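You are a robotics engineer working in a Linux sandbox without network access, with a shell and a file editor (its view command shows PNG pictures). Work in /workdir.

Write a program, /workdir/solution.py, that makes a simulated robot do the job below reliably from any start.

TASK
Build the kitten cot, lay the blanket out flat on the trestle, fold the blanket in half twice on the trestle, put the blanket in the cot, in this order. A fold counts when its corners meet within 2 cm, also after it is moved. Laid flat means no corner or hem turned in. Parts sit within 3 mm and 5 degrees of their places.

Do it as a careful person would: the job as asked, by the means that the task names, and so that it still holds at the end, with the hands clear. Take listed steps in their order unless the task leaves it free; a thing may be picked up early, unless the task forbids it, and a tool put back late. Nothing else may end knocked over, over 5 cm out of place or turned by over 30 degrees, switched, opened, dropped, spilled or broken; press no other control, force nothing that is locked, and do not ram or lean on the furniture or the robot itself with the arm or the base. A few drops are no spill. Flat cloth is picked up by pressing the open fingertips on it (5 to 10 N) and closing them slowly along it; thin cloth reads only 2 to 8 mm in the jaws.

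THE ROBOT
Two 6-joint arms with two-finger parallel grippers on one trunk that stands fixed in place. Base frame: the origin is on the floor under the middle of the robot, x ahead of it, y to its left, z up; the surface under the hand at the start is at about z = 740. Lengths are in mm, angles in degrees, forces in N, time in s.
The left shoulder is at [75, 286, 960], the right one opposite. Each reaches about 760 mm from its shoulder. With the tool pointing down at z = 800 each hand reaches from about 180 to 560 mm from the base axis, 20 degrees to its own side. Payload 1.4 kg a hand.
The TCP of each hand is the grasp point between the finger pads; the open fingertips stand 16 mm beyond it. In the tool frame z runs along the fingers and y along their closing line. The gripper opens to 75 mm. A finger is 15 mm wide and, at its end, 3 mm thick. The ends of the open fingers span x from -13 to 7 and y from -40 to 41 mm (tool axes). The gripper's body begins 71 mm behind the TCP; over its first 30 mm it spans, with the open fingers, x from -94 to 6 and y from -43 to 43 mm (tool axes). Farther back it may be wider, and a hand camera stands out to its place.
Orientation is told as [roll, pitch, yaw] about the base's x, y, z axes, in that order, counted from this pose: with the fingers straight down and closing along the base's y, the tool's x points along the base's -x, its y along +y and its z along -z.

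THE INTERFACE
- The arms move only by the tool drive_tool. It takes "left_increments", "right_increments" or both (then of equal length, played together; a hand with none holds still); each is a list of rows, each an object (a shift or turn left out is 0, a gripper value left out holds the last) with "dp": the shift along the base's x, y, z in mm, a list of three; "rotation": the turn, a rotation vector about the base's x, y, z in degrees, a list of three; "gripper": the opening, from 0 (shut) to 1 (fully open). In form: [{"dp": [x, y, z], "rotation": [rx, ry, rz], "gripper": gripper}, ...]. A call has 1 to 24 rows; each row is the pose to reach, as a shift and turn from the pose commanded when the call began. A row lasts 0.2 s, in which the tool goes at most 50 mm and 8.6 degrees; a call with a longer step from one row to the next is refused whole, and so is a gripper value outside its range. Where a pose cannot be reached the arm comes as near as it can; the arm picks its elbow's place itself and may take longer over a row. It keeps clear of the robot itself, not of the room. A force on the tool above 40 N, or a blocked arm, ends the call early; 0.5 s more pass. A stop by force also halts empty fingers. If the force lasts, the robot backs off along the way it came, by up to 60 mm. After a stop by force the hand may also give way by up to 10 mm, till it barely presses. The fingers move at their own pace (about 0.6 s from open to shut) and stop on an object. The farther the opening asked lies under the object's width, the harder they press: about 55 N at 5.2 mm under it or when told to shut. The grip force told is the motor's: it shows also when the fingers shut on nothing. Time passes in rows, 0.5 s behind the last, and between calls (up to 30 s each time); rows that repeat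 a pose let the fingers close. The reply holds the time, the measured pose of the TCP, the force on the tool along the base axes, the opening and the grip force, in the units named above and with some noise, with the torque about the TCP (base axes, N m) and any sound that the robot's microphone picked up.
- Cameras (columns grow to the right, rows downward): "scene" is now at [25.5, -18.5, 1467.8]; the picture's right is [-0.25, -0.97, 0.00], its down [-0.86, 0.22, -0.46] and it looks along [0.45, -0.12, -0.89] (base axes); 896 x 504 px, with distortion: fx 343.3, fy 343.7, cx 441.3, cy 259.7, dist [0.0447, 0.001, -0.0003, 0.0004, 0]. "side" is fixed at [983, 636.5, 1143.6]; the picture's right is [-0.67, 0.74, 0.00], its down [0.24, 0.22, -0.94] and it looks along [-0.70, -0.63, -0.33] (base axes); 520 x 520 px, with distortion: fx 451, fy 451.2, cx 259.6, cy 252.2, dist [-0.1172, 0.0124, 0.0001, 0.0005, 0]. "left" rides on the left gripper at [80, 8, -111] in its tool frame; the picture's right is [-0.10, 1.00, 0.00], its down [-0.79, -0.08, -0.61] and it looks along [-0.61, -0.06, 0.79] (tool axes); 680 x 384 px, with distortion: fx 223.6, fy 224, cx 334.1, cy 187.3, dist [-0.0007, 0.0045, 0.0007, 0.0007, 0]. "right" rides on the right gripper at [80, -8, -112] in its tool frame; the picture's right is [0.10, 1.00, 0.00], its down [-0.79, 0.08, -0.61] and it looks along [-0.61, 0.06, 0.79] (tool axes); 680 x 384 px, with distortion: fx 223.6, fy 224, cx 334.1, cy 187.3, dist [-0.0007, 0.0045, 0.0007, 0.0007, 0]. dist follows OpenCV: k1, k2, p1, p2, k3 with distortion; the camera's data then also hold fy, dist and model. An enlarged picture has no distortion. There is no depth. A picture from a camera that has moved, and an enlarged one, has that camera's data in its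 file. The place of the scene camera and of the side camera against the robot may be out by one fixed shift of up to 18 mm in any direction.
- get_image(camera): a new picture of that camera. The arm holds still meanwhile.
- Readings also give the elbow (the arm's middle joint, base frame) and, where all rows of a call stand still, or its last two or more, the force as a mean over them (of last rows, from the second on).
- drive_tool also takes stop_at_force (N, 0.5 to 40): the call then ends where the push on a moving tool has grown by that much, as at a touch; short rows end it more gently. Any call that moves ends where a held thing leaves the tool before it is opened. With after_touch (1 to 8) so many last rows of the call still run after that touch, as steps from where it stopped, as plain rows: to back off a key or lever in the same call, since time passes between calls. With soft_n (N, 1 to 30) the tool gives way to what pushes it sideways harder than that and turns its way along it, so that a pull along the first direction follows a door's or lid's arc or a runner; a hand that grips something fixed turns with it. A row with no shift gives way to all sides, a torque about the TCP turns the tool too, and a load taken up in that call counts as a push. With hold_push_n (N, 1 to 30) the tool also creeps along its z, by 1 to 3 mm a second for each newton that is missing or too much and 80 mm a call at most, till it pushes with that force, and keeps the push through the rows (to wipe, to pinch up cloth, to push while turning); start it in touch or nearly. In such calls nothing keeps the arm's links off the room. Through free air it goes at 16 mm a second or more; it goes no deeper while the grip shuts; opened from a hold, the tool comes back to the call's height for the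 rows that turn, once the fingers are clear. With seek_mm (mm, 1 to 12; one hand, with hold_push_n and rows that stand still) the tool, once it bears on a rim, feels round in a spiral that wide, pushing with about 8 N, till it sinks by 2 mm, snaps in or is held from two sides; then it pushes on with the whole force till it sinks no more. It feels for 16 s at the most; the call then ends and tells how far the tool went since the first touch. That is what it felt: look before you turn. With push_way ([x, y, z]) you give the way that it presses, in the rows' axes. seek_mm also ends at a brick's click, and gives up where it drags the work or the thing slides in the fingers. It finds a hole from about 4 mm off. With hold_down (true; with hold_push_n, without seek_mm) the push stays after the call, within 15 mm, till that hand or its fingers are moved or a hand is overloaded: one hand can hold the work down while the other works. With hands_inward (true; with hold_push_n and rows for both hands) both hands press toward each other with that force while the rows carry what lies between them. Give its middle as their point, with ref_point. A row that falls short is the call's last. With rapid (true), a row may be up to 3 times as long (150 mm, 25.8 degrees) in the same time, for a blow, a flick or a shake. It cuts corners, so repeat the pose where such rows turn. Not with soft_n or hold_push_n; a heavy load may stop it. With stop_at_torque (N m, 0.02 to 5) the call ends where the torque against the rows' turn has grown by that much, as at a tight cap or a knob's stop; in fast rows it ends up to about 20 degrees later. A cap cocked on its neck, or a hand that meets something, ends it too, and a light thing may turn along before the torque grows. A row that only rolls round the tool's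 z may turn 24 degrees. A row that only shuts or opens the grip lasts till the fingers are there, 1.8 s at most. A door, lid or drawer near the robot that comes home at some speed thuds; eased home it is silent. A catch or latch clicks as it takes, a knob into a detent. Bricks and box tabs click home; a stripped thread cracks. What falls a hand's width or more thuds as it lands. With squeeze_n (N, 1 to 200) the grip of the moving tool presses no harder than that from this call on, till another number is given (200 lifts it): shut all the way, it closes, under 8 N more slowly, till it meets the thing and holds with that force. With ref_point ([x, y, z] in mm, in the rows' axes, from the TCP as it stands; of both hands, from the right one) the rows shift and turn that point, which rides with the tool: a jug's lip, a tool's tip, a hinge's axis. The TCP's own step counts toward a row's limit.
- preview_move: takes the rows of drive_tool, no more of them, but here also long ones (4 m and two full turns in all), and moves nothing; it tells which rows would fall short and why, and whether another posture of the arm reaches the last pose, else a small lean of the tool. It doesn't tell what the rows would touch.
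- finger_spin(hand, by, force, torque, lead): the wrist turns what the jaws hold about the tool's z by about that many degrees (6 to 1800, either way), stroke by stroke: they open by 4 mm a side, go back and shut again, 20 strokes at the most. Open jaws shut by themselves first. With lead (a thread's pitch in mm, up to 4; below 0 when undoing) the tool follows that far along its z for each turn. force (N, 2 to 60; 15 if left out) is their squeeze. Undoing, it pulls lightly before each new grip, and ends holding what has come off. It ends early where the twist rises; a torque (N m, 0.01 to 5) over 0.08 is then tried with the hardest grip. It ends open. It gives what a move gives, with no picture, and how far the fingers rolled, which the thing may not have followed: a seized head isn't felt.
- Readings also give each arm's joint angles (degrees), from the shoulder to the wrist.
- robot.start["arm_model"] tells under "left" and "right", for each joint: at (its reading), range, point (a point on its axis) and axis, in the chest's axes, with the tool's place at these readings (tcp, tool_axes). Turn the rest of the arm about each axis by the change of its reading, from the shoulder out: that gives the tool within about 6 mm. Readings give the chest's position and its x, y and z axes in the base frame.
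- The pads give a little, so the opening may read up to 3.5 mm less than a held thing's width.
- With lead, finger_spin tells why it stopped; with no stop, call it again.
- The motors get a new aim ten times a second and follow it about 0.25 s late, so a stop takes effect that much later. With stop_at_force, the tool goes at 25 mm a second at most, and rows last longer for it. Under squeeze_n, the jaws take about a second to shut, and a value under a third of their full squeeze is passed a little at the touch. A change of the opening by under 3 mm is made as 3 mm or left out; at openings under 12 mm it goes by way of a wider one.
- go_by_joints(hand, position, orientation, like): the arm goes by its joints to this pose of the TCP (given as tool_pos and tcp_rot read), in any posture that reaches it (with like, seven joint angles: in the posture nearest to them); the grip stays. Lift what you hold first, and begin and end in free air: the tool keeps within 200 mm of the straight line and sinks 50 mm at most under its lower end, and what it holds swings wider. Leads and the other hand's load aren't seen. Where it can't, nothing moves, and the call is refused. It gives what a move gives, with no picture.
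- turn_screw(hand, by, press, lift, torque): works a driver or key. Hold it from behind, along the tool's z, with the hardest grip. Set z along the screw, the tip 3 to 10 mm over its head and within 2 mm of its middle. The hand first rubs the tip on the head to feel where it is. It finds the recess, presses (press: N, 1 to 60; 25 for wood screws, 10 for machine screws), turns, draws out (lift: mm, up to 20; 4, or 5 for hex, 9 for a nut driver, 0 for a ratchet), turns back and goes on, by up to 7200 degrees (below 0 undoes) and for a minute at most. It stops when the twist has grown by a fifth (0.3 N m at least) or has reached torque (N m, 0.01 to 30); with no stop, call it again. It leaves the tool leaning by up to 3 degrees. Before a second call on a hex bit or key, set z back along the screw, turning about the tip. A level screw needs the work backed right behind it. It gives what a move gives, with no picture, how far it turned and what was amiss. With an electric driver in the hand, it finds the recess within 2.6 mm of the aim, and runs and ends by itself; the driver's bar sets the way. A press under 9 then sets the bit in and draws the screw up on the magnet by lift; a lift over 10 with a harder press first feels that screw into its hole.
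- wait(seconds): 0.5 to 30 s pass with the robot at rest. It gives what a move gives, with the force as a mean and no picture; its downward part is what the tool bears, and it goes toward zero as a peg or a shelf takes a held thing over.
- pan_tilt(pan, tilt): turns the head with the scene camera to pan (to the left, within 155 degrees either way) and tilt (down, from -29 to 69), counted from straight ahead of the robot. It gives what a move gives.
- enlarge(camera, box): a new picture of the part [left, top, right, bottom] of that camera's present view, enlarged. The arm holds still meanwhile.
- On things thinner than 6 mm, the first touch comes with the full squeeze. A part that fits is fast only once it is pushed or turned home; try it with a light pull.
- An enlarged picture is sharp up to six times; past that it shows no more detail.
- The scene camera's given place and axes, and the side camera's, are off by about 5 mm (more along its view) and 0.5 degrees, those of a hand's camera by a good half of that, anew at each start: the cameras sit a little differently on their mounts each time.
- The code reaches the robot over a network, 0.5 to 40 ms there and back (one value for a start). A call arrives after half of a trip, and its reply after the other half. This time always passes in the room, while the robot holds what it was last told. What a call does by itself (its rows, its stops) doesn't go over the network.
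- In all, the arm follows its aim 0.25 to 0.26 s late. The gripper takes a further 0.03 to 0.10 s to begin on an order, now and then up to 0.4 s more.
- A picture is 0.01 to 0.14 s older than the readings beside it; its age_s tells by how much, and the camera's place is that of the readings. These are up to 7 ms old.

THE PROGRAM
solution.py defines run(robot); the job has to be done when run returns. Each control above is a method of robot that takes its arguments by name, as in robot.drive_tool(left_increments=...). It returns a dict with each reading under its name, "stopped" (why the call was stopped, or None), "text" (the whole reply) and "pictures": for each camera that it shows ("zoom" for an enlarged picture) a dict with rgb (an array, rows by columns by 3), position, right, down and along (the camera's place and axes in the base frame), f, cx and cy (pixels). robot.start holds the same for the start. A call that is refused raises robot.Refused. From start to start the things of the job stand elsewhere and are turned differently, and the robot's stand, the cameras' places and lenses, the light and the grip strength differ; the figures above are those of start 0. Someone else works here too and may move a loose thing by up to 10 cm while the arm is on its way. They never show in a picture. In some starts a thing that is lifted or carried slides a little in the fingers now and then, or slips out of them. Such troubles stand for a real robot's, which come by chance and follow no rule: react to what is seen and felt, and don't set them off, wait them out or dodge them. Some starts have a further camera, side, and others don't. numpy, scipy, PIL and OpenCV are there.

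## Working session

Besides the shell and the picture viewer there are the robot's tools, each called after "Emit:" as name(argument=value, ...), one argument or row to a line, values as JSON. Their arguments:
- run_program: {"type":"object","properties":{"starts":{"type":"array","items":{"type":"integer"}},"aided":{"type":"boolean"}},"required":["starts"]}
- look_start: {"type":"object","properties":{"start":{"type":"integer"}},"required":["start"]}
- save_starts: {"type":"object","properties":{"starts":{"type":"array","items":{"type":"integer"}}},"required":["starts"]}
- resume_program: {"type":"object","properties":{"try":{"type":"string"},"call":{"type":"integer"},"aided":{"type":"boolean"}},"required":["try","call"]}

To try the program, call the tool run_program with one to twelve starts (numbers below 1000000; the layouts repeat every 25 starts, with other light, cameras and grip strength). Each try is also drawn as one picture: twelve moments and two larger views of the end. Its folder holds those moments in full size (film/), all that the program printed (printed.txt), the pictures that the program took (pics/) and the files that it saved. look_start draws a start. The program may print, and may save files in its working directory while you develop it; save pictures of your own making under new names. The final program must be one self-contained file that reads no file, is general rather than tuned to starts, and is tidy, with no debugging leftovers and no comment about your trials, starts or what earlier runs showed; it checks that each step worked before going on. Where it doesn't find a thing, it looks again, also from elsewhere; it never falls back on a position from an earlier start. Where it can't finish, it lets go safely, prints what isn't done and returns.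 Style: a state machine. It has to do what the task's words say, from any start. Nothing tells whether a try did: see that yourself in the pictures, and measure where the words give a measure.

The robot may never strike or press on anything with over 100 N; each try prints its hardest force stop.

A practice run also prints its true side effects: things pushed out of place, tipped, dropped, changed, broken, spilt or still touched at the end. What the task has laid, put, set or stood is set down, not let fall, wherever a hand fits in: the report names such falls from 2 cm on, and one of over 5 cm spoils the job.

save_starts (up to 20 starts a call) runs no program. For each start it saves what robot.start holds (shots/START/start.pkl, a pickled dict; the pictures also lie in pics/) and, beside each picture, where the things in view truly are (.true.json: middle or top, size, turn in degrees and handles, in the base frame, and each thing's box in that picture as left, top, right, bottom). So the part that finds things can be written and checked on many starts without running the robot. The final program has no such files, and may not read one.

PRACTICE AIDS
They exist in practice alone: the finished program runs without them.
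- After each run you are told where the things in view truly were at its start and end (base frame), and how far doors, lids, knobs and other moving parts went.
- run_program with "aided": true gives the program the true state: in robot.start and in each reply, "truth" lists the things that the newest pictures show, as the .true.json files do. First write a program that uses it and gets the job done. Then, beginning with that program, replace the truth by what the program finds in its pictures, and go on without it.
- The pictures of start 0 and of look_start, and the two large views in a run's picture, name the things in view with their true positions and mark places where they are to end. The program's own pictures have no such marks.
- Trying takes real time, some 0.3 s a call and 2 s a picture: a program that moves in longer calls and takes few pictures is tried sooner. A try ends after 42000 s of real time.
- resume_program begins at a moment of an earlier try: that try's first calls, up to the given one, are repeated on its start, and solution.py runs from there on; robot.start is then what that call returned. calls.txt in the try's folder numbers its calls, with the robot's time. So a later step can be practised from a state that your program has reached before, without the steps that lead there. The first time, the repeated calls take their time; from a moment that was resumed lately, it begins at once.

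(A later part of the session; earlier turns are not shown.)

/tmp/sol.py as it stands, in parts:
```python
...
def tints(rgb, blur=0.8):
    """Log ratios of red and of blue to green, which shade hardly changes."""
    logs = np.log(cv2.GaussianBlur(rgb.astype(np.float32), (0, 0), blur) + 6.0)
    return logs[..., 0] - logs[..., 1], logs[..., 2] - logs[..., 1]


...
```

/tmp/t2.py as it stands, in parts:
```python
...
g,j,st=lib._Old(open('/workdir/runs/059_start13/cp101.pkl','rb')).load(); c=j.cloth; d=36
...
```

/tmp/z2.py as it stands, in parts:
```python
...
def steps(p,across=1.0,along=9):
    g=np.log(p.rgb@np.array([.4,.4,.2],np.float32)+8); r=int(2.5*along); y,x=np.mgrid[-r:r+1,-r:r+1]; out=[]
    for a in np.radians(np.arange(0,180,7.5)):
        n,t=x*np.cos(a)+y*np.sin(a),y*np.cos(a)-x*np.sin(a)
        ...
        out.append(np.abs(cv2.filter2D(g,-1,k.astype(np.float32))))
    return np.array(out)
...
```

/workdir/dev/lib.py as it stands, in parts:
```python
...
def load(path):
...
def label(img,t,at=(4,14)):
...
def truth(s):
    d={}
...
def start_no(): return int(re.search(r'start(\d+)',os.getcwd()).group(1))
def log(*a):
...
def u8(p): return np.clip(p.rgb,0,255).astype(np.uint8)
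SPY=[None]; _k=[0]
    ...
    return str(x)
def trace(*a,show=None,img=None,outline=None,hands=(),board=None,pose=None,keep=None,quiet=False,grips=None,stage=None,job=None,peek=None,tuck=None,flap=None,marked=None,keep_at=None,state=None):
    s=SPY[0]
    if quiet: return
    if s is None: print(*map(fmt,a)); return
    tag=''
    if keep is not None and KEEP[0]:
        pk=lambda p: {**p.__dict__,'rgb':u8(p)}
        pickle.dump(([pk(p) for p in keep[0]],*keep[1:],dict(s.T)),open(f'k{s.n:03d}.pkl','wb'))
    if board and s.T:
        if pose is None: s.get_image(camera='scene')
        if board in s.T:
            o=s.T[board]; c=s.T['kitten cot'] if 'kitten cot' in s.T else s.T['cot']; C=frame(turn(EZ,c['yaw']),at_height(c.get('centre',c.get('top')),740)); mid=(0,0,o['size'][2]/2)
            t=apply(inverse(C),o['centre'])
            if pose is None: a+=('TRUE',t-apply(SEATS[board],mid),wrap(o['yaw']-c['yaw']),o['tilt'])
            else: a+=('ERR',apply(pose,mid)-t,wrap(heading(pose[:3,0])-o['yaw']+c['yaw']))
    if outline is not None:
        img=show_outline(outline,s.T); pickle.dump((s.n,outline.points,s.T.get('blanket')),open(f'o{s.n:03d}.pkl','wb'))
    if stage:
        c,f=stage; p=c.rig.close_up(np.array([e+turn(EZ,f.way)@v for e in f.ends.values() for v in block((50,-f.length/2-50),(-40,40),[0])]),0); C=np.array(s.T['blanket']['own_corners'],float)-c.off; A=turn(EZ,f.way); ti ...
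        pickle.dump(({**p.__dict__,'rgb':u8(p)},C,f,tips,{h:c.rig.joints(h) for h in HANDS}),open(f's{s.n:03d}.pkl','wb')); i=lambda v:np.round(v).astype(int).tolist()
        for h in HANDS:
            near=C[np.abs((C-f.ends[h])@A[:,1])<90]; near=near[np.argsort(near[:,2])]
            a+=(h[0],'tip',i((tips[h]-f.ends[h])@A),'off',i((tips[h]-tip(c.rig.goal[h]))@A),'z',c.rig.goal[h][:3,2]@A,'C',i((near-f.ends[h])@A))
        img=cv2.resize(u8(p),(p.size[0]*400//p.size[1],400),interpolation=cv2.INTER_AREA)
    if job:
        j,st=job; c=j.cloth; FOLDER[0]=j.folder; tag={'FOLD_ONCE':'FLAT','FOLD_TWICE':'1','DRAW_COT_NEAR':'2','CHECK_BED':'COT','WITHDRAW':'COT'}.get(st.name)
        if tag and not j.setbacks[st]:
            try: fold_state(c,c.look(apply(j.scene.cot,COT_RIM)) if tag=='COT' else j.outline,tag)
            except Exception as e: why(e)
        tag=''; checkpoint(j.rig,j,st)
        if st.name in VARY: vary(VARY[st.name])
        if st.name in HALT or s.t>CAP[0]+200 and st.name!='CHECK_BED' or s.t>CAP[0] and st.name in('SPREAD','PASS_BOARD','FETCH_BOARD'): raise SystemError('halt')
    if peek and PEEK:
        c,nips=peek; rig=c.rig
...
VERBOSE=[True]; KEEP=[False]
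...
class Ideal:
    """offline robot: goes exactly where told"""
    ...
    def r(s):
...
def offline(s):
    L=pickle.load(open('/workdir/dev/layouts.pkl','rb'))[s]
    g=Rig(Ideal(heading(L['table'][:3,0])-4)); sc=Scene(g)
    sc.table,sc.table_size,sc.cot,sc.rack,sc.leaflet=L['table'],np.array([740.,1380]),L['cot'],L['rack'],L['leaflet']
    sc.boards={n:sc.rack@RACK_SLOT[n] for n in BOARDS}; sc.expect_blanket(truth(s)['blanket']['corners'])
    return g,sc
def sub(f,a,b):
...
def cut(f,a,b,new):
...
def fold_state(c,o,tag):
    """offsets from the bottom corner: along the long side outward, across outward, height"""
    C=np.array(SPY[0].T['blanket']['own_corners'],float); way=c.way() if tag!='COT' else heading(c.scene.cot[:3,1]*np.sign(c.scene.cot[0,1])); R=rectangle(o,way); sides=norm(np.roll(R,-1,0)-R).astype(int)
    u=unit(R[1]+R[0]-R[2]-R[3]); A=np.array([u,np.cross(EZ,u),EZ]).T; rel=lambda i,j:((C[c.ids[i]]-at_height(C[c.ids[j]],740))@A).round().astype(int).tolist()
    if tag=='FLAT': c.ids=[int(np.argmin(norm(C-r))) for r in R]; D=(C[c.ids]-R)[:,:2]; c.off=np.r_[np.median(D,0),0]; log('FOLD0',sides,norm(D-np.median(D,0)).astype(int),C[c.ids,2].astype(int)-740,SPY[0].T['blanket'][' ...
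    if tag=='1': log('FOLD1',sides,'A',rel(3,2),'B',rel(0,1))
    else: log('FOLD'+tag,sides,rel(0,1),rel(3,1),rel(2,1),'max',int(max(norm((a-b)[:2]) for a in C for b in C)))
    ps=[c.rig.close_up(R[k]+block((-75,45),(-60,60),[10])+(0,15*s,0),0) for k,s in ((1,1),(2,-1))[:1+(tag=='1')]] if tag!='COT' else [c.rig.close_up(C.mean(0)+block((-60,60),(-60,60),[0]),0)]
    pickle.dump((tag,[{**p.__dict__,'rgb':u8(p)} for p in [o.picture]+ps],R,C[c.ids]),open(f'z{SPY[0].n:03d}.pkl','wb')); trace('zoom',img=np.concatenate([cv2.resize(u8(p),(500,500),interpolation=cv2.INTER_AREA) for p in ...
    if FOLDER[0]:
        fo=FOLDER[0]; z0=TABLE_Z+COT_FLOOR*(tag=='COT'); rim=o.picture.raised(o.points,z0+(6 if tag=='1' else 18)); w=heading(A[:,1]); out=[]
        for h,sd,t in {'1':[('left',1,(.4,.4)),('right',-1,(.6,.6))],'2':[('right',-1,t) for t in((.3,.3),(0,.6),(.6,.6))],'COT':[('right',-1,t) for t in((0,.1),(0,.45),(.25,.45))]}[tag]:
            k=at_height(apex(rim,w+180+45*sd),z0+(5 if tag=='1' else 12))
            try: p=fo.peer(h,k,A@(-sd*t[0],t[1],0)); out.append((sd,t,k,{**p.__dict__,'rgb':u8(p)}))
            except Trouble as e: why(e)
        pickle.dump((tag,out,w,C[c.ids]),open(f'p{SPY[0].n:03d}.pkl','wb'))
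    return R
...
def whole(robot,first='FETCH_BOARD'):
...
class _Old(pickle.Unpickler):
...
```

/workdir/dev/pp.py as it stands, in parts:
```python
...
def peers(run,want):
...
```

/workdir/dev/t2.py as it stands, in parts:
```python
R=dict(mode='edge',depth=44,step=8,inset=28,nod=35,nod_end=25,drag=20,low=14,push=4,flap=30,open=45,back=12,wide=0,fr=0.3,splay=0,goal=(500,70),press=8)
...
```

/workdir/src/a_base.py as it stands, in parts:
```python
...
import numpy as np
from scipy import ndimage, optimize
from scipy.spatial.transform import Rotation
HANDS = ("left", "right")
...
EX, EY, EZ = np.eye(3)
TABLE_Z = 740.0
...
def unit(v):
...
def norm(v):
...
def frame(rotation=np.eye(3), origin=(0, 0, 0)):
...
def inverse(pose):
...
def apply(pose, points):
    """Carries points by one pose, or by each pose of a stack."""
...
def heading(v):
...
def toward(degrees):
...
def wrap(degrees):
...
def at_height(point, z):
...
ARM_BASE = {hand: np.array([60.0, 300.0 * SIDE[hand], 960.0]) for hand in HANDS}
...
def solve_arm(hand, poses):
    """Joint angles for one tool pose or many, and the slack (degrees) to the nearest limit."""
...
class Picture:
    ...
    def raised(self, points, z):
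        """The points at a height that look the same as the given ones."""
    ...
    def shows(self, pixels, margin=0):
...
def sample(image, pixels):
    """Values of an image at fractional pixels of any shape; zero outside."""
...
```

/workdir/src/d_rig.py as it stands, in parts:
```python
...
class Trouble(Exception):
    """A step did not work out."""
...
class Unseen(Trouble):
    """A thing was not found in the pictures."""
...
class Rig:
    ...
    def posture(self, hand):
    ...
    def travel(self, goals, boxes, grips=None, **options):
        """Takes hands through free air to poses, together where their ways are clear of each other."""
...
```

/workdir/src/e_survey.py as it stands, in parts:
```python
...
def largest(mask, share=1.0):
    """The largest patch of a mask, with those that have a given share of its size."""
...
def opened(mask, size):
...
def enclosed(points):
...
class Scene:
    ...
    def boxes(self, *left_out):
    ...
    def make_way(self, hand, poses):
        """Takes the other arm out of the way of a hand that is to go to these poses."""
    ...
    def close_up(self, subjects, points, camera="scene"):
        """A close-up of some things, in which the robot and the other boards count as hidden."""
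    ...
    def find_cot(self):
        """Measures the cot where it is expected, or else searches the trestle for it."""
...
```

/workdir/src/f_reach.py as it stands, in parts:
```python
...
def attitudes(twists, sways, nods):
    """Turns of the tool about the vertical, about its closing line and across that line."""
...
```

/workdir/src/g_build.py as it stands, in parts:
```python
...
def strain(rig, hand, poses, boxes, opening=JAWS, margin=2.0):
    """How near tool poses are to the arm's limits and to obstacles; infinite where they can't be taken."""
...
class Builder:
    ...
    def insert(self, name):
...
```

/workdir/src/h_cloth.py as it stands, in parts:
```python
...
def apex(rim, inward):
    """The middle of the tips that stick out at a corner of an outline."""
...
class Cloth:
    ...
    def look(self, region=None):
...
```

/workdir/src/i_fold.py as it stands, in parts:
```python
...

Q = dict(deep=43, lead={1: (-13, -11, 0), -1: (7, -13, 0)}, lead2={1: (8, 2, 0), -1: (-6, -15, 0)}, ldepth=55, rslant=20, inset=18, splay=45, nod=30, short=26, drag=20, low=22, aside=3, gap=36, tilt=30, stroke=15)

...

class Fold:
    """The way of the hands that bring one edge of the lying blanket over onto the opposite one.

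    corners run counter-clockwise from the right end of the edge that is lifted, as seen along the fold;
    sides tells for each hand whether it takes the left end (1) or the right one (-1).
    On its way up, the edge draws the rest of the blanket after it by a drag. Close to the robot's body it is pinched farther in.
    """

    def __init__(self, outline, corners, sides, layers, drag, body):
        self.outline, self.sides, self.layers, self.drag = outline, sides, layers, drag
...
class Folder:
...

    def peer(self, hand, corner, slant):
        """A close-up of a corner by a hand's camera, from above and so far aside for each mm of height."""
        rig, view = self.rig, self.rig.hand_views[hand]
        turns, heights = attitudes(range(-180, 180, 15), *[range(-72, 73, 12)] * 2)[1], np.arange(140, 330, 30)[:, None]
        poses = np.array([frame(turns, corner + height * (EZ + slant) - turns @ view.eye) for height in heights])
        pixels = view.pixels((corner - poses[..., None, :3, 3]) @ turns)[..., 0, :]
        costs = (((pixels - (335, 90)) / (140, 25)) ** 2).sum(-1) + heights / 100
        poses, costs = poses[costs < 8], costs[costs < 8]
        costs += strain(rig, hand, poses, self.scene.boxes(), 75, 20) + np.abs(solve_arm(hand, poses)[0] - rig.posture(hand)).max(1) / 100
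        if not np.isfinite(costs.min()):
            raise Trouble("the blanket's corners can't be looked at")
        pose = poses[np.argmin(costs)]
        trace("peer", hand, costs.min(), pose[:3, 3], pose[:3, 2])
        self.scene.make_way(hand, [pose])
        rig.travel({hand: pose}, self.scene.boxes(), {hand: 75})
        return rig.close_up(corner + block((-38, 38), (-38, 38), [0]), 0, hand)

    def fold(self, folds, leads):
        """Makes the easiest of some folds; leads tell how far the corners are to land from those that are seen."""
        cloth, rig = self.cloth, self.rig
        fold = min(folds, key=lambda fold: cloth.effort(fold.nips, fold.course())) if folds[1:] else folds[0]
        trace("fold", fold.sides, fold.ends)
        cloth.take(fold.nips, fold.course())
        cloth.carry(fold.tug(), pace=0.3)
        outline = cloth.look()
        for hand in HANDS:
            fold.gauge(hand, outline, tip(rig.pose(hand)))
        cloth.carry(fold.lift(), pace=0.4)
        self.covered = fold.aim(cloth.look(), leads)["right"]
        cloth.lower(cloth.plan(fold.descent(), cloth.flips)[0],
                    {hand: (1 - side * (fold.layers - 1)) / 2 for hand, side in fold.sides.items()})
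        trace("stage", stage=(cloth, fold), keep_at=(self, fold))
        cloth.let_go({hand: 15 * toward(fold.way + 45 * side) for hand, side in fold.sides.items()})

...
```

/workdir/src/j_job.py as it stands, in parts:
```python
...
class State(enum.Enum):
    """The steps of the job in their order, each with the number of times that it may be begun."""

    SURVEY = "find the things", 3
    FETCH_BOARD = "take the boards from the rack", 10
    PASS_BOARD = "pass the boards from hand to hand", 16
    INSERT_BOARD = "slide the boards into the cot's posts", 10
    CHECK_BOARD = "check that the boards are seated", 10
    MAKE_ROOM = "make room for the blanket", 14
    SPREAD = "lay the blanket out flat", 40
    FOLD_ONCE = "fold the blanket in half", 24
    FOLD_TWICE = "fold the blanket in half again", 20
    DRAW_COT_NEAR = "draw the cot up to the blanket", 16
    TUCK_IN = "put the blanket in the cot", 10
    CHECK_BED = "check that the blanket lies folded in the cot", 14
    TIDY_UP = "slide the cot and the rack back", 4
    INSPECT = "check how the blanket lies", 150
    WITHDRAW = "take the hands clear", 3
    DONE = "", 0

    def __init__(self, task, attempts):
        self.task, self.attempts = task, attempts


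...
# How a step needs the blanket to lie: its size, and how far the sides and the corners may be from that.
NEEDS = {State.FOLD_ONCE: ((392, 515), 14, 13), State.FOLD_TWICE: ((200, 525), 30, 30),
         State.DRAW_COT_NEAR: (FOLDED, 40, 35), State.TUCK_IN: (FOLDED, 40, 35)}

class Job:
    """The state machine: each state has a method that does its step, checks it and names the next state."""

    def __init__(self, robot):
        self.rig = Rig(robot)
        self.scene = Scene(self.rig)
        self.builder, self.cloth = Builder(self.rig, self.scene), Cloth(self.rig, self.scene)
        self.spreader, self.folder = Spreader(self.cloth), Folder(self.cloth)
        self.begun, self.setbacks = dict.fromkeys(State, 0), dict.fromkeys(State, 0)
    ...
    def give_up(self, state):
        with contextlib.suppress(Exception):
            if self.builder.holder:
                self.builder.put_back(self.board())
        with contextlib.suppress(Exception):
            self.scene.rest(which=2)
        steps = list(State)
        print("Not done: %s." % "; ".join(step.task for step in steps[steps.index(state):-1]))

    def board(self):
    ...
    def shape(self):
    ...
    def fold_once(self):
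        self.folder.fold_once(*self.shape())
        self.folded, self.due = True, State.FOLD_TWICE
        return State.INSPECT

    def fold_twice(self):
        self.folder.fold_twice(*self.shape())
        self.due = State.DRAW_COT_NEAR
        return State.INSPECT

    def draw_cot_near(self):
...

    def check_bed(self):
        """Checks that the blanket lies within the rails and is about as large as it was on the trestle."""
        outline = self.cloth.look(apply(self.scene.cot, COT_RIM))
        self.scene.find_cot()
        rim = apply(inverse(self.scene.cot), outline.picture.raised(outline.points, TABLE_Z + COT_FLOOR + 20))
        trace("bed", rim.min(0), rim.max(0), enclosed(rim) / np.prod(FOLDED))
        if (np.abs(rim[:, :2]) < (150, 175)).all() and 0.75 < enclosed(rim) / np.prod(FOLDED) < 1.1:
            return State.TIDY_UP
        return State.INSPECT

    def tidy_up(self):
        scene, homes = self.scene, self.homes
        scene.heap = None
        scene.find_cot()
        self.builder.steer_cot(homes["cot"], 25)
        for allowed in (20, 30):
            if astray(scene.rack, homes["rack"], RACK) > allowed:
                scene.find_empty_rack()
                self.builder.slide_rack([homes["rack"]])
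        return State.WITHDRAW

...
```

```bash
cd /workdir && cat > /tmp/e.py <<'EOF'
import sys; sys.path.insert(0,'/workdir/dev')
from lib import sub,cut
sub('a','import ndimage, optimize','import ndimage, optimize, signal')
sub('i','lead={1: (-13, -11, 0)','lead={1: (-13, -9.5, 0)'); sub('i','lead2={1: (8, 2, 0)','lead2={1: (9, 0, 0)')
sub('i','''class Fold:
''','''def layer_corners(picture, window):
    """The corners of stacked layers in a grid of points that runs outward along both hems.

    First comes that of the top layer, whose smooth face lies innermost, then those that stick out of the outline.
    """
    pixels, outward = picture.pixels(window), np.indices(window.shape[:2]).sum(0)
    rgb, shown = sample(cv2.GaussianBlur(picture.rgb, (0, 0), 0.6), pixels), picture.shows(pixels, 8)
    cloth, light = largest(sum(tints(rgb, 2.0)) > 0.2), np.log(rgb.sum(-1) + 30)
    if not 0.15 < (cloth & shown).mean() < 0.85:
        raise Unseen("the blanket's corner is not in the picture")
    edges = np.hypot(*np.gradient(ndimage.gaussian_filter(light, 1) - ndimage.gaussian_filter(light, 3)))
    faces = ndimage.label(opened(cloth & shown & (edges < 3.8 * np.percentile(edges[cloth & shown], 30)), 9))[0]
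    top = faces == np.argmax(np.bincount(faces.ravel(), ((faces > 0) * np.exp(-outward / 24)).ravel()))
    rim = tuple(max(cv2.findContours(cloth.view(np.uint8), cv2.RETR_EXTERNAL, cv2.CHAIN_APPROX_NONE)[0], key=len)[:, 0, ::-1].T)
    tips = signal.find_peaks(outward[rim], prominence=3)[0]
    hem = window[5, 5] - window[0, 0]
    return np.r_[[window[top][np.argmax(outward[top])] + hem], window[rim][tips[shown[rim][tips]]]]


class Fold:
''')
cut('i','    def peer(','    def fold(self, folds','''    def peer(self, points):
        """A close-up of some points by a hand's camera, from as nearly straight above as an arm can manage."""
        rig, centre, best = self.rig, points.mean(0), (np.inf, None, None)
        turns, heights = attitudes(range(-180, 180, 15), *[range(-72, 73, 12)] * 2)[1], np.arange(140, 300, 30)[:, None]
        for slant, hand in itertools.product((0, 0.25, 0.5, 0.8), HANDS):
            if best[0] < 3 + 12 * slant:
                break
            view, aside = rig.hand_views[hand], slant * unit(at_height(ARM_BASE[hand] - centre, 0))
            poses = np.array([frame(turns, centre + height * (EZ + aside) - turns @ view.eye) for height in heights])
            offsets = norm((view.pixels((centre - poses[..., None, :3, 3]) @ turns)[..., 0, :] - (335, 90)) / (110, 20))
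            poses, costs = poses[offsets < 2], (offsets ** 2 + heights / 100 + 12 * slant)[offsets < 2]
            costs += strain(rig, hand, poses, self.scene.boxes(), 75, 20) + np.abs(solve_arm(hand, poses)[0] - rig.posture(hand)).max(1) / 100
            if costs.min() < best[0]:
                best = costs.min(), hand, poses[np.argmin(costs)]
        cost, hand, pose = best
        if not np.isfinite(cost):
            raise Trouble("the blanket's corners can't be looked at")
        trace("peer", hand, cost, pose[:3, 3], pose[:3, 2])
        self.scene.make_way(hand, [pose])
        rig.travel({hand: pose}, self.scene.boxes(), {hand: 75})
        return rig.close_up(points, 0, hand)

    def mismatch(self, outline, inward, layers, ground=TABLE_Z):
        """How far apart the corners of the layers are, at the corner of an outline from which a heading leads inward."""
        level, runs = ground + 3 * layers, np.arange(-52, 30, 1 / 3)
        window = (at_height(apex(outline.picture.raised(outline.points, level + layers), inward), level)
                  + np.dstack(np.meshgrid(runs, runs)) @ [toward(inward + 135), toward(inward - 135)])
        picture = self.peer(window[::35, ::35].reshape(-1, 3))
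        corners = layer_corners(picture, window)
        trace("layers", corners=(picture, window, corners))
        corners[:1] = picture.raised(corners[:1], ground + 6 * layers)
        trace("mismatch", layers, inward, norm((corners[:, None] - corners)[..., :2]).max())
        return norm((corners[:, None] - corners)[..., :2]).max()

''')
cut('j','    MAKE_ROOM = ','    DONE = ','''    MAKE_ROOM = "make room for the blanket", 30
    SPREAD = "lay the blanket out flat", 70
    FOLD_ONCE = "fold the blanket in half", 44
    CHECK_HALF = "check that the corners of the first fold meet", 44
    FOLD_TWICE = "fold the blanket in half again", 34
    CHECK_QUARTER = "check that the corners of the second fold meet", 34
    DRAW_COT_NEAR = "draw the cot up to the blanket", 34
    TUCK_IN = "put the blanket in the cot", 20
    CHECK_BED = "check that the blanket lies folded in the cot", 20
    TIDY_UP = "slide the cot and the rack back", 4
    WITHDRAW = "take the hands clear", 3
    INSPECT = "see how the blanket lies", 300
''')
cut('j','NEEDS = {','class Job:','''NEEDS = {State.FOLD_ONCE: ((392, 515), 14, 13), **dict.fromkeys((State.CHECK_HALF, State.FOLD_TWICE), ((200, 525), 30, 30)),
         **dict.fromkeys((State.CHECK_QUARTER, State.DRAW_COT_NEAR, State.TUCK_IN), (FOLDED, 40, 35))}
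# Corners meet when they are seen this near. The second fold pushes the inner layer out, so the first must leave it this far short.
MEETING, SHORTFALL = 19.5, 9.0


''')
sub('j','''True, State.FOLD_TWICE
        return State.INSPECT
''','''True, State.CHECK_HALF
        return State.INSPECT

    def check_half(self):
        way, mismatch = self.cloth.way(), self.folder.mismatch
        meet = SHORTFALL < mismatch(self.outline, way - 135, 2) < MEETING and mismatch(self.outline, way + 135, 2) < MEETING
        self.due = State.FOLD_TWICE if meet else State.SPREAD
        return self.due
''')
sub('j','''        self.due = State.DRAW_COT_NEAR
        return State.INSPECT
''','''        self.due = State.CHECK_QUARTER
        return State.INSPECT

    def quartered(self, outline, way, ground):
        """Tells whether the four corners meet, and the two ends of the first crease, which look farther apart as they are rounded."""
        return all(self.folder.mismatch(outline, way + angle, 4, ground) < allowed for angle, allowed in ((135, MEETING), (45, MEETING + Q["crease"])))

    def check_quarter(self):
        self.due = State.DRAW_COT_NEAR if self.quartered(self.outline, self.cloth.way(), TABLE_Z) else State.SPREAD
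        return self.due
''')
sub('i','Q = dict(','Q = dict(crease=25, ')
cut('j','    def check_bed(','    def tidy_up','''    def check_bed(self):
        """Checks that the blanket lies within the rails, about as large as it was on the trestle, and that its corners still meet."""
        scene, floor = self.scene, TABLE_Z + COT_FLOOR
        outline = self.cloth.look(apply(scene.cot, COT_RIM))
        scene.find_cot()
        rim = apply(inverse(scene.cot), outline.picture.raised(outline.points, floor + 20))
        trace("bed", rim.min(0), rim.max(0), enclosed(rim) / np.prod(FOLDED))
        inside = (np.abs(rim[:, :2]) < (150, 175)).all() and 0.75 < enclosed(rim) / np.prod(FOLDED) < 1.1
        return State.TIDY_UP if inside and self.quartered(outline, wrap(2 * heading(scene.cot[:3, 1])) / 2, floor) else State.INSPECT

''')
sub('j','''steps = list(State)
        print("Not done: %s." % "; ".join(step.task for step in steps[steps.index(state):-1]))''','''steps = list(State)
        first = steps.index(self.due if state is State.INSPECT else state)
        print("Not done: %s." % "; ".join(step.task for step in steps[first:max(first + 1, steps.index(State.WITHDRAW))]))''')
s=open('/workdir/dev/lib.py').read()
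s=s.replace("keep_at=None,state=None):","keep_at=None,state=None,corners=None):")
s=s.replace("""    if outline is not None:
        img=show""","""    if corners:
        p,W,K=corners; im=np.ascontiguousarray(np.clip(255*(sample(p.rgb,p.pixels(W))/255)**0.55,0,255).astype(np.uint8)); B=np.array([W[0,1]-W[0,0],W[1,0]-W[0,0]])*9
        for q in K: cv2.drawMarker(im,tuple(int(v) for v in B@(q-W[0,0])),(0,0,0),cv2.MARKER_TILTED_CROSS,8,2)
        C=np.array(s.T['blanket']['own_corners'],float) if s.T else np.zeros((0,3)); C=C[norm((C-W[150,150])[:,:2])<110]
        for q in C: cv2.circle(im,tuple(int(v) for v in B@(p.raised(q[None],W[0,0,2])[0]-W[0,0])),3,(255,255,0),1)
        tr=norm((C[:,None]-C)[...,:2]).max() if len(C) else 0; a+=('TRUE',tr,len(C),'slant',(p.eye-W[150,150])[:2]/(p.eye-W[0,0])[2]); img=label(im,f'{start_no()}/{s.n} {norm(K[:,None]-K).max():.0f}/{tr:.0f}')
        pickle.dump(({**p.__dict__,'rgb':u8(p)},W[::245,::245],C),open(f'q{s.n:04d}.pkl','wb'))
    if outline is not None:
        img=show""")
s=s.replace("FOLDER[0]=j.folder; tag={'FOLD_ONCE':'FLAT','FOLD_TWICE':'1','DRAW_COT_NEAR':'2',","tag={'FOLD_ONCE':'FLAT','CHECK_HALF':'1','CHECK_QUARTER':'2',")
a=s.index("    ps=[c.rig.close_up(R[k]"); b=s.index("    return R\nFOLDER")
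s=s[:a]+"    pickle.dump((tag,[{**o.picture.__dict__,'rgb':u8(o.picture)}],R,C[c.ids]),open(f'z{SPY[0].n:04d}.pkl','wb'))\n"+s[b:]
open('/workdir/dev/lib.py','w').write(s)
EOF
python3 /tmp/e.py; grep -n "def shows" -A3 src/a_base.py;  grep -n "def raised" -A3 src/a_base.py; cat src/h_cloth.py | sed -n 62,99p; grep -n "^class Spreader" -A175 src/h_cloth.py | cut -d- -f2-; df -h /workdir | tail -1
```

```text
197:    def shows(self, pixels, margin=0):
198-        return np.all((pixels >= margin) & (pixels <= self.size - 1 - margin), -1)
199-
200-
193:    def raised(self, points, z):
194-        """The points at a height that look the same as the given ones."""
195-        return self.on_level(self.pixels(points), z)
196-


def approaches(nips, later):
    return {hand: nip.stations() + (later[hand] if later else []) for hand, nip in nips.items()}


class Cloth:
    """Pinches, carries and lays the blanket."""

    def __init__(self, rig, scene):
        self.rig, self.scene = rig, scene
        self.flips, self.spot, self.run_up, self.pinning = {}, None, 0.0, False

    def at(self, away, left, up=0.0):
        return apply(self.spot, (away, left, up))

    def local(self, points):
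        return apply(inverse(self.spot), points)

    def way(self, degrees=0.0):
        return heading(self.spot[:3, 0]) + degrees

    def choose_spot(self, **moved):
        """Picks the place for the flat blanket: clear of the edges and of the things, in sight and near."""
        scene, eye = self.scene, self.rig.view.eye
        spots = scene.table @ np.concatenate([frame(turn(EZ, yaw), block(np.arange(-190, -60, 6), np.arange(-130, 260, 10), [0]))
                                              for yaw in range(-12, 13, 3)])
        points = apply(spots, HEM)
        edges = (scene.table_size / 2 + 5 - np.abs(apply(inverse(scene.table), points)[..., :2])).min(-1)
        over_beam = eye + (points - eye) * (eye[2] - 899) / (eye[2] - TABLE_Z)
        rooms = np.min([edges, scene.body.distance(over_beam - 30 * EZ) - 5, scene.room(points, **dict(moved, cot=None, rack=None)),
                        scene.room(points, **dict(moved, leaflet=None)) - 12], -1)
        scores = -(np.maximum(32 - rooms, 0) ** 2).sum(0) / 20 - 0.15 * norm(spots[:, :2, 3] - (250, -20))
        self.spot = spots[np.argmax(scores)]
        self.run_up = max(far for far in range(0, 61, 5)
                          if not far or scene.room(apply(self.spot, HEM[HEM[:, 0] > 150] + far * EX), **moved).min() > 3)
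        trace("spot", self.spot[:3, 3], self.way(), rooms[:, np.argmax(scores)], self.run_up)

286:class Spreader:
    """Lays the blanket out flat."""

    def __init__(self, cloth):
        self.cloth, self.rig, self.scene = cloth, cloth.rig, cloth.scene
        self.rng = np.random.default_rng(0)

    def trail(self, hand, length):
        """Hangs the blanket from one hand and draws it aside, so that a corner that hangs so low lies in the open."""
        cloth, side = self.cloth, SIDE[hand]
        points = [at_height((tip(self.rig.goal[hand]) + cloth.at(-50, -150 * side)) / 2, TABLE_Z + 300)]
        points += [cloth.at(away, side * (aside * length - 145), up * length) for away, aside, up in
                   ((-80, 0, 0.83), (-80, 0, 1.06), (-70, 0.01, 1), (0, 0.41, 0.6), (30, 0.69, 0.59))]
        path = cloth.plan({hand: [Station(point, cloth.way(), care=(0.1, 0.15, 0.15)) for point in points]}, cloth.flips)[0][hand]
        self.rig.move({hand: path[:3]}, pace=0.6)
        self.rig.move({hand: path[3:]}, pace=0.4)

    def take_top_layer(self, outline, way):
        """Pinches the blanket inside its outline, far out toward a heading, also in the cot; gives the hand that holds it."""
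        cloth, scene, rim = self.cloth, self.scene, outline.points[:, :2].astype(np.float32)
        points = np.array([point for point in self.rng.uniform(outline.points.min(0), outline.points.max(0), (3000, 3))
                           if cv2.pointPolygonTest(rim, point[:2], True) > 28])
        points = points[np.argsort(-points @ toward(way))]
        on_table, in_cot = (outline.picture.raised(points, TABLE_Z + floor + 20) - 15 * EZ for floor in (0, COT_FLOOR))
        points = np.r_[on_table[scene.room(on_table) > 30], in_cot[scene.room(in_cot) < -45]]
        for point in points[(np.linspace(0, 0.95, 12) ** 3 * len(points)).astype(int)]:
            hand = min(HANDS, key=lambda hand: norm(point - ARM_BASE[hand]))
            nips = {hand: Nip(point, way, 22, 22, care=(0.2, 0.7, 4), level=point[2]).facing(cloth.way())}
            if cloth.effort(nips) < 15 and cloth.pinch(nips):
                return hand
        raise Trouble("the fingers got no hold of the blanket")

    def take_by_the_tail(self, outline, inside):
        """Takes the blanket up with one hand, and its lowest corner with the other, which it names."""
        cloth = self.cloth
        tips = sorted(outline.tips(), key=lambda t: -norm(t.point - outline.points.mean(0)) - 200 * (t.score > 0.6)
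                      - 3 * min(t.point[0] - 225, 0))
        first = not inside and cloth.within_reach({hand: t} for t in tips for hand in HANDS[::1 if cloth.local(t.point)[1] > 100 else -1])
        if first:
            cloth.grab(first)
        hand = min(first) if first else self.take_top_layer(outline, cloth.way(-45))
        for length in (630, 420):
            self.trail(hand, length)
            with contextlib.suppress(Unseen):
                tips = sorted(cloth.look().tips(), key=lambda t: -t.point @ toward(cloth.way(-100 * SIDE[hand])) - 80 * t.score)
                tail = cloth.within_reach({OTHER[hand]: t} for t in tips[:3])
                if tail:
                    cloth.grab(tail)
                    return OTHER[hand]
        raise Trouble("no corner of the blanket is within reach")

    def long_edges(self, tips, score=0.15):
        """The pairs of tips, by hand, that look like the ends of a long edge, the best first."""
        pairs = [(a, b) for a, b in itertools.permutations(tips, 2) if min(a.score, b.score) >= score
                 and LONG - 70 < norm(a.point - b.point) < LONG + 25 and (a.point - b.point) @ self.cloth.spot[:3, 1] > 400]
        pairs.sort(key=lambda pair: max(LONG - 15 - norm(pair[0].point - pair[1].point), 0) / 20
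                   - sum(t.score + self.cloth.local(t.point)[0] / 400 for t in pair))
        return [dict(zip(HANDS, pair)) for pair in pairs]

    def trade(self, outline, tips, newer, doubt):
        """Gives up a hold for the free corner from which a long hem runs to the other hand; names the hand that does so.

        doubt tells how much it counts against a trade that it gives up the newer hold, for the cloth twists about the older one.
        """
        cloth, holds = self.cloth, {hand: tip(self.rig.pose(hand)) for hand in HANDS}
        high = holds[newer][2] > TABLE_Z + 60

        def merit(hand, corner):
            hold = holds[OTHER[hand]]
            return (4 * max(outline.hem(corner.point, hold), high) + 1.5 * min(corner.score / 0.4, 1) - 4 * (corner.score < 0.04)
                    - np.interp(norm(corner.point - hold), (380, 450, 520, 600), (1, 0, 0, 1)) * (1.2 if high else 4.5) - doubt * (hand == newer))

        choices = sorted(itertools.product(HANDS, tips), key=lambda choice: -merit(*choice))
        choice = cloth.within_reach({hand: corner} for hand, corner in choices[:4])
        if not choice:
            raise Trouble("no corner of the blanket is within reach")
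        hand, = choice
        trace("trade", hand, choice[hand].point, choice[hand].score, merit(hand, choice[hand]))
        cloth.let_go({hand: 15 * toward(cloth.way(135 * SIDE[hand]))})
        cloth.grab(choice, high)
        return hand

    def lay_out(self, newer):
        """Lays the blanket down from both hands until they hold a long edge and it lies taut before them."""
        cloth, traders = self.cloth, [None, newer]
        for _ in range(7):
            span = cloth.stretch()
            hanging = np.interp(span, (400, 425, 520, 620), (500, 345, 391, 320))
            beyond = cloth.run_up if 425 < span < 520 else min(450 - cloth.spot[0, 3], cloth.run_up, 50)
            cloth.lay(SHORT / 2 + beyond, min(span + P["tension"], LONG + 20), hanging)
            outline, near = cloth.look(), cloth.local(tip(self.rig.goal["left"]))[0]
            if span > 425 and outline.area > 0.54 * LONG * SHORT:
                return cloth.let_go({hand: 15 * toward(cloth.way(135 * SIDE[hand])) for hand in HANDS})
            traders.append(self.trade(outline, [t for t in outline.tips() if cloth.local(t.point)[0] > near + 110], traders[-1],
                                      6 if traders[-1] == traders[-2] else 0.1 if span > 590 else 2))
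        raise Trouble("no long edge of the blanket was found")

    def spread(self, outline, afresh):
        """One round of laying the blanket out; afresh, it trusts no tip of the outline to be a single corner."""
        edge = not afresh and self.cloth.within_reach(self.long_edges(outline.tips(), 0.15 * (outline.area < 0.72 * LONG * SHORT))[:5])
        if edge:
            self.cloth.grab(edge)
        self.lay_out("left" if edge else self.take_by_the_tail(outline, afresh))
/dev/vda        252G   76G  5.9G  93% /
```

```bash
cd /workdir && du -sh runs; for r in runs/0* runs/10* runs/11* runs/12[0-4]*; do rm -rf $r/pics $r/film; rm -f $r/*.pkl $r/*.jpg; done; du -sh runs; df -h /workdir | tail -1; cat > /tmp/e.py <<'EOF'
import sys; sys.path.insert(0,'/workdir/dev')
from lib import sub,cut
sub('j','''            return State.INSPECT
        return state

    def give_up''','''            return State.INSPECT
        return State.INSPECT if state in (State.CHECK_HALF, State.CHECK_QUARTER, State.CHECK_BED) and self.setbacks[state] > 1 else state

    def give_up''')
EOF
python3 /tmp/e.py; cat > /tmp/t.py <<'EOF'
import sys; sys.path.insert(0,'/workdir/dev')
from pp import *
from lib import _Old
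import lib
for n,side,tilt,c,p,way,T in peers('126','COT'):
    if tilt[1]>0.2: continue
    inward=way+135; runs=np.arange(-52,30,1/3); W=c+np.dstack(np.meshgrid(runs,runs))@[toward(inward+135),toward(inward-135)]
    try: K=layer_corners(p,W); K[:1]=p.raised(K[:1],768+24); print(f'{norm((K[:,None]-K)[...,:2]).max():.0f}/{norm((T[:,None]-T)[...,:2]).max():.0f}',end=' ')
    except Trouble as e: print('x',end=' ')
print()
for s in (200,205,209,213):
  d=f'runs/126_start{s}'; T=open(d+'/log.txt').read()
  for name,angs,lay,z in (('FOLD_TWICE',(-135,135),2,740),('DRAW_COT_NEAR',(135,45),4,740),('CHECK_BED',(135,45),4,768)):
    call=re.search(r'STATE '+name+r'.*',T); call=re.findall(r'checkpoint (\d+)',T[:call.start()])[-1]
    g,j,st=_Old(open(f'{d}/cp{call}.pkl','rb')).load(); r=Ideal(); r.P=dict(g.sent); g.robot=r; g.close_up=lambda *a:None
    for a in angs:
        t=time.time(); k=apex(j.outline.points,j.cloth.way()+a) if z==740 else apply(j.scene.cot,(125,100*(1 if a>90 else -1),40))
        print(s,name,a,k.round(),end=' '); j.folder.peer(k[None]); 
print(time.time()-t)
EOF
python3 /tmp/t.py
```

```text
74G	runs
20G	runs
/dev/vda        252G   22G   60G  27% /
51/44 23/22 23/21 23/21 17/17 8/10 8/10 20/20 19/19 28/302 20/24 x 17/17 21/21 x 11/14 10/14 31/28 31/28 Traceback (most recent call last):
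  File "/tmp/t.py", line 15, in <module>
    g,j,st=_Old(open(f'{d}/cp{call}.pkl','rb')).load(); r=Ideal(); r.P=dict(g.sent); g.robot=r; g.close_up=lambda *a:None
           ~~~~~~~~~~~~~~~~~~~~~~~~~~~~~~~~~~~~~~~~~^^
  File "/workdir/dev/lib.py", line 259, in <lambda>
    def find_class(s,m,n): return (lambda v:next(x for x in State if x.task==v[0])) if n=='State' else super().find_class(m,n)
                                            ~~~~^^^^^^^^^^^^^^^^^^^^^^^^^^^^^^^^^^
StopIteration
```

```bash
cd /workdir && sed -i "s/next(x for x in State if x.task==v\[0\])/next((x for x in State if x.task==v[0]),State.INSPECT)/" dev/lib.py && python3 /tmp/t.py | tail -25; cat > solution.py <<'EOF'
import sys; sys.path.insert(0,'/workdir/dev')
from lib import *
@guard
def run(robot):
    VERBOSE[0]=False; CAP[0]=1100
    whole(robot,'FETCH_BOARD' if start_no() in (118,223,224,216) else 'MAKE_ROOM'); log('END')
EOF
grep -n "def no_build" -A4 dev/lib.py
```

```text
200 FOLD_TWICE -135 [502. 258. 740.] peer left 2.26 [510.4 314.1 784.2] [-0.  -0.2 -1. ]
200 FOLD_TWICE 135 [ 517. -268.  740.] peer right 3.35 [ 506.1 -210.6  875.4] [ 0.3 -0.1 -1. ]
200 DRAW_COT_NEAR 135 [534. -51. 740.] peer right 3.65 [508.8   1.1 875.4] [ 0.3 -0.  -1. ]
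200 DRAW_COT_NEAR 45 [332. -56. 740.] peer right 3.20 [320.9   1.4 875.4] [ 0.3 -0.1 -1. ]
200 CHECK_BED 135 [ 490. -414.  780.] peer right 2.82 [ 456.  -458.   884.2] [ 0.1  0.1 -1. ]
200 CHECK_BED 45 [ 290. -412.  780.] peer right 2.96 [ 268.5 -462.7  884.2] [ 0.1  0.2 -1. ]
205 FOLD_TWICE -135 [515. 228. 740.] peer left 2.30 [522.9 284.5 783.8] [-0.  -0.2 -1. ]
205 FOLD_TWICE 135 [ 508. -286.  740.] peer right 3.08 [ 541.  -238.   875.2] [ 0.1 -0.3 -1. ]
205 DRAW_COT_NEAR 135 [515. -72. 740.] peer right 3.36 [489.6 -20.  875.2] [ 0.3 -0.  -1. ]
205 DRAW_COT_NEAR 45 [320. -49. 740.] peer right 3.35 [324.3   8.3 875.2] [ 0.3 -0.1 -1. ]
205 CHECK_BED 135 [ 508. -419.  780.] peer right 2.77 [ 487.1 -469.6  883.9] [ 0.1  0.2 -1. ]
205 CHECK_BED 45 [ 308. -415.  780.] peer right 2.91 [ 275.6 -463.3  885.1] [-0.1  0.3 -1. ]
209 FOLD_TWICE -135 [511. 238. 740.] peer left 2.28 [519.  293.5 784. ] [-0.  -0.2 -1. ]
209 FOLD_TWICE 135 [ 517. -285.  740.] peer right 3.21 [ 520.3 -227.6  875.3] [ 0.3 -0.1 -1. ]
209 DRAW_COT_NEAR 135 [528. -79. 740.] peer right 3.30 [502.6 -27.6 875.3] [ 0.3 -0.  -1. ]
209 DRAW_COT_NEAR 45 [324. -62. 740.] peer right 3.22 [313.2  -5.1 875.3] [ 0.3 -0.1 -1. ]
209 CHECK_BED 135 [ 499. -439.  780.] peer right 2.79 [ 478.4 -490.3  884.1] [ 0.1  0.2 -1. ]
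209 CHECK_BED 45 [ 299. -433.  780.] peer right 2.89 [ 267.  -481.5  855.3] [-0.1  0.3 -1. ]
213 FOLD_TWICE -135 [504. 259. 740.] peer left 2.30 [512.6 315.2 783.9] [-0.  -0.2 -1. ]
213 FOLD_TWICE 135 [ 496. -272.  740.] peer right 3.20 [ 484.9 -214.8  875.5] [ 0.3 -0.1 -1. ]
213 DRAW_COT_NEAR 135 [495. -35. 740.] peer right 3.32 [456.7   8.8 875.5] [ 0.3  0.1 -1. ]
213 DRAW_COT_NEAR 45 [296. -41. 740.] peer right 3.50 [300.6  16.9 875.5] [ 0.3 -0.1 -1. ]
213 CHECK_BED 135 [ 508. -389.  780.] peer right 2.81 [ 487.2 -439.9  884.3] [ 0.1  0.2 -1. ]
213 CHECK_BED 45 [ 308. -387.  780.] peer right 2.74 [ 315.6 -442.1  854.3] [-0.   0.2 -1. ]
0.06735610961914062
276:def no_build():
277-    global RIBS,RIB_GRASPS
278-    RIBS,RIB_GRASPS=12.,RACK_SLOT['footboard']@shift(0,0,50)@frame(turn(EX,12))@plate_grasps([0],[0],range(-50,51,10))@shift(-TIP)
279-    def f(sc): sc.boards={n:sc.rack@RACK_SLOT[n] for n in BOARDS}
280-    Scene.find_empty_rack=f
```

```bash
cd /workdir && sed -i 's/global RIBS,RIB_GRASPS/global ON_RIBS,RIB_GRASPS/; s/    RIBS,RIB_GRASPS=12\./    ON_RIBS,RIB_GRASPS=9./' dev/lib.py && cat > solution.py <<'EOF'
import sys; sys.path.insert(0,'/workdir/dev')
from lib import *
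@guard
def run(robot):
    VERBOSE[0]=False; CAP[0]=1150
    whole(robot); log('END')
EOF
python3 - <<'EOF'
import sys; sys.path.insert(0,'/workdir/dev')
from lib import *
for s in range(25):
    T=truth(s); g=lambda k:np.round(T[k].get('centre',T[k].get('top'))[:2]).astype(int).tolist()+[round(T[k]['yaw'])] if k in T else None
    print(s,g('trestle'),g('cot'),g('board rack'),g('cot leaflet'),T['trestle']['size'] if s==3 else '')
EOF
```

```text
0 [530, 0, -90] [385, -420, -90] [361, 267, 15] None 
1 [580, -50, -90] [435, -470, -90] [481, 313, 25] None 
2 [630, -100, -90] [485, -520, -90] [424, 256, 17] None 
3 [481, 410, -45] [675, 11, -45] [75, 596, 55] None [1380.0, 740.0]
4 [580, -50, -90] [435, -470, -90] [482, 224, -26] None 
5 [580, 50, -90] [435, -370, -90] [448, 310, 25] None 
6 [516, 375, -45] [711, -25, -45] [199, 565, 63] None 
7 [580, -150, -90] [435, -570, -90] [391, 199, -14] None 
8 [516, 375, -45] [711, -25, -45] [219, 612, 16] None 
9 [580, -150, -90] [435, -570, -90] [366, 221, 12] None 
10 [530, 0, -90] [385, -420, -90] [460, 438, -6] None 
11 [630, -100, -90] [485, -520, -90] [538, 232, 7] None 
12 [630, -100, -90] [485, -520, -90] [437, 207, 12] None 
13 [580, 50, -90] [435, -370, -90] [387, 411, 20] None 
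14 [580, -50, -90] [435, -470, -90] [435, 356, 6] None 
15 [630, -100, -90] [485, -520, -90] [529, 290, -15] None 
16 [580, 50, -90] [435, -370, -90] [414, 336, -15] None 
17 [580, 50, -90] [435, -370, -90] [443, 362, 30] None 
18 [580, -50, -90] [435, -470, -90] [532, 385, -5] None 
19 [580, -250, -90] [435, -670, -90] [392, 171, -30] None 
20 [630, -100, -90] [485, -520, -90] [459, 215, -1] None 
21 [580, -150, -90] [435, -570, -90] [460, 125, -9] None 
22 [580, 50, -90] [435, -370, -90] [478, 340, 3] None 
23 [530, -150, -90] [385, -570, -90] [434, 256, 13] [660, -123, -97] 
24 [530, -100, -90] [385, -520, -90] [368, 227, -11] None 
```

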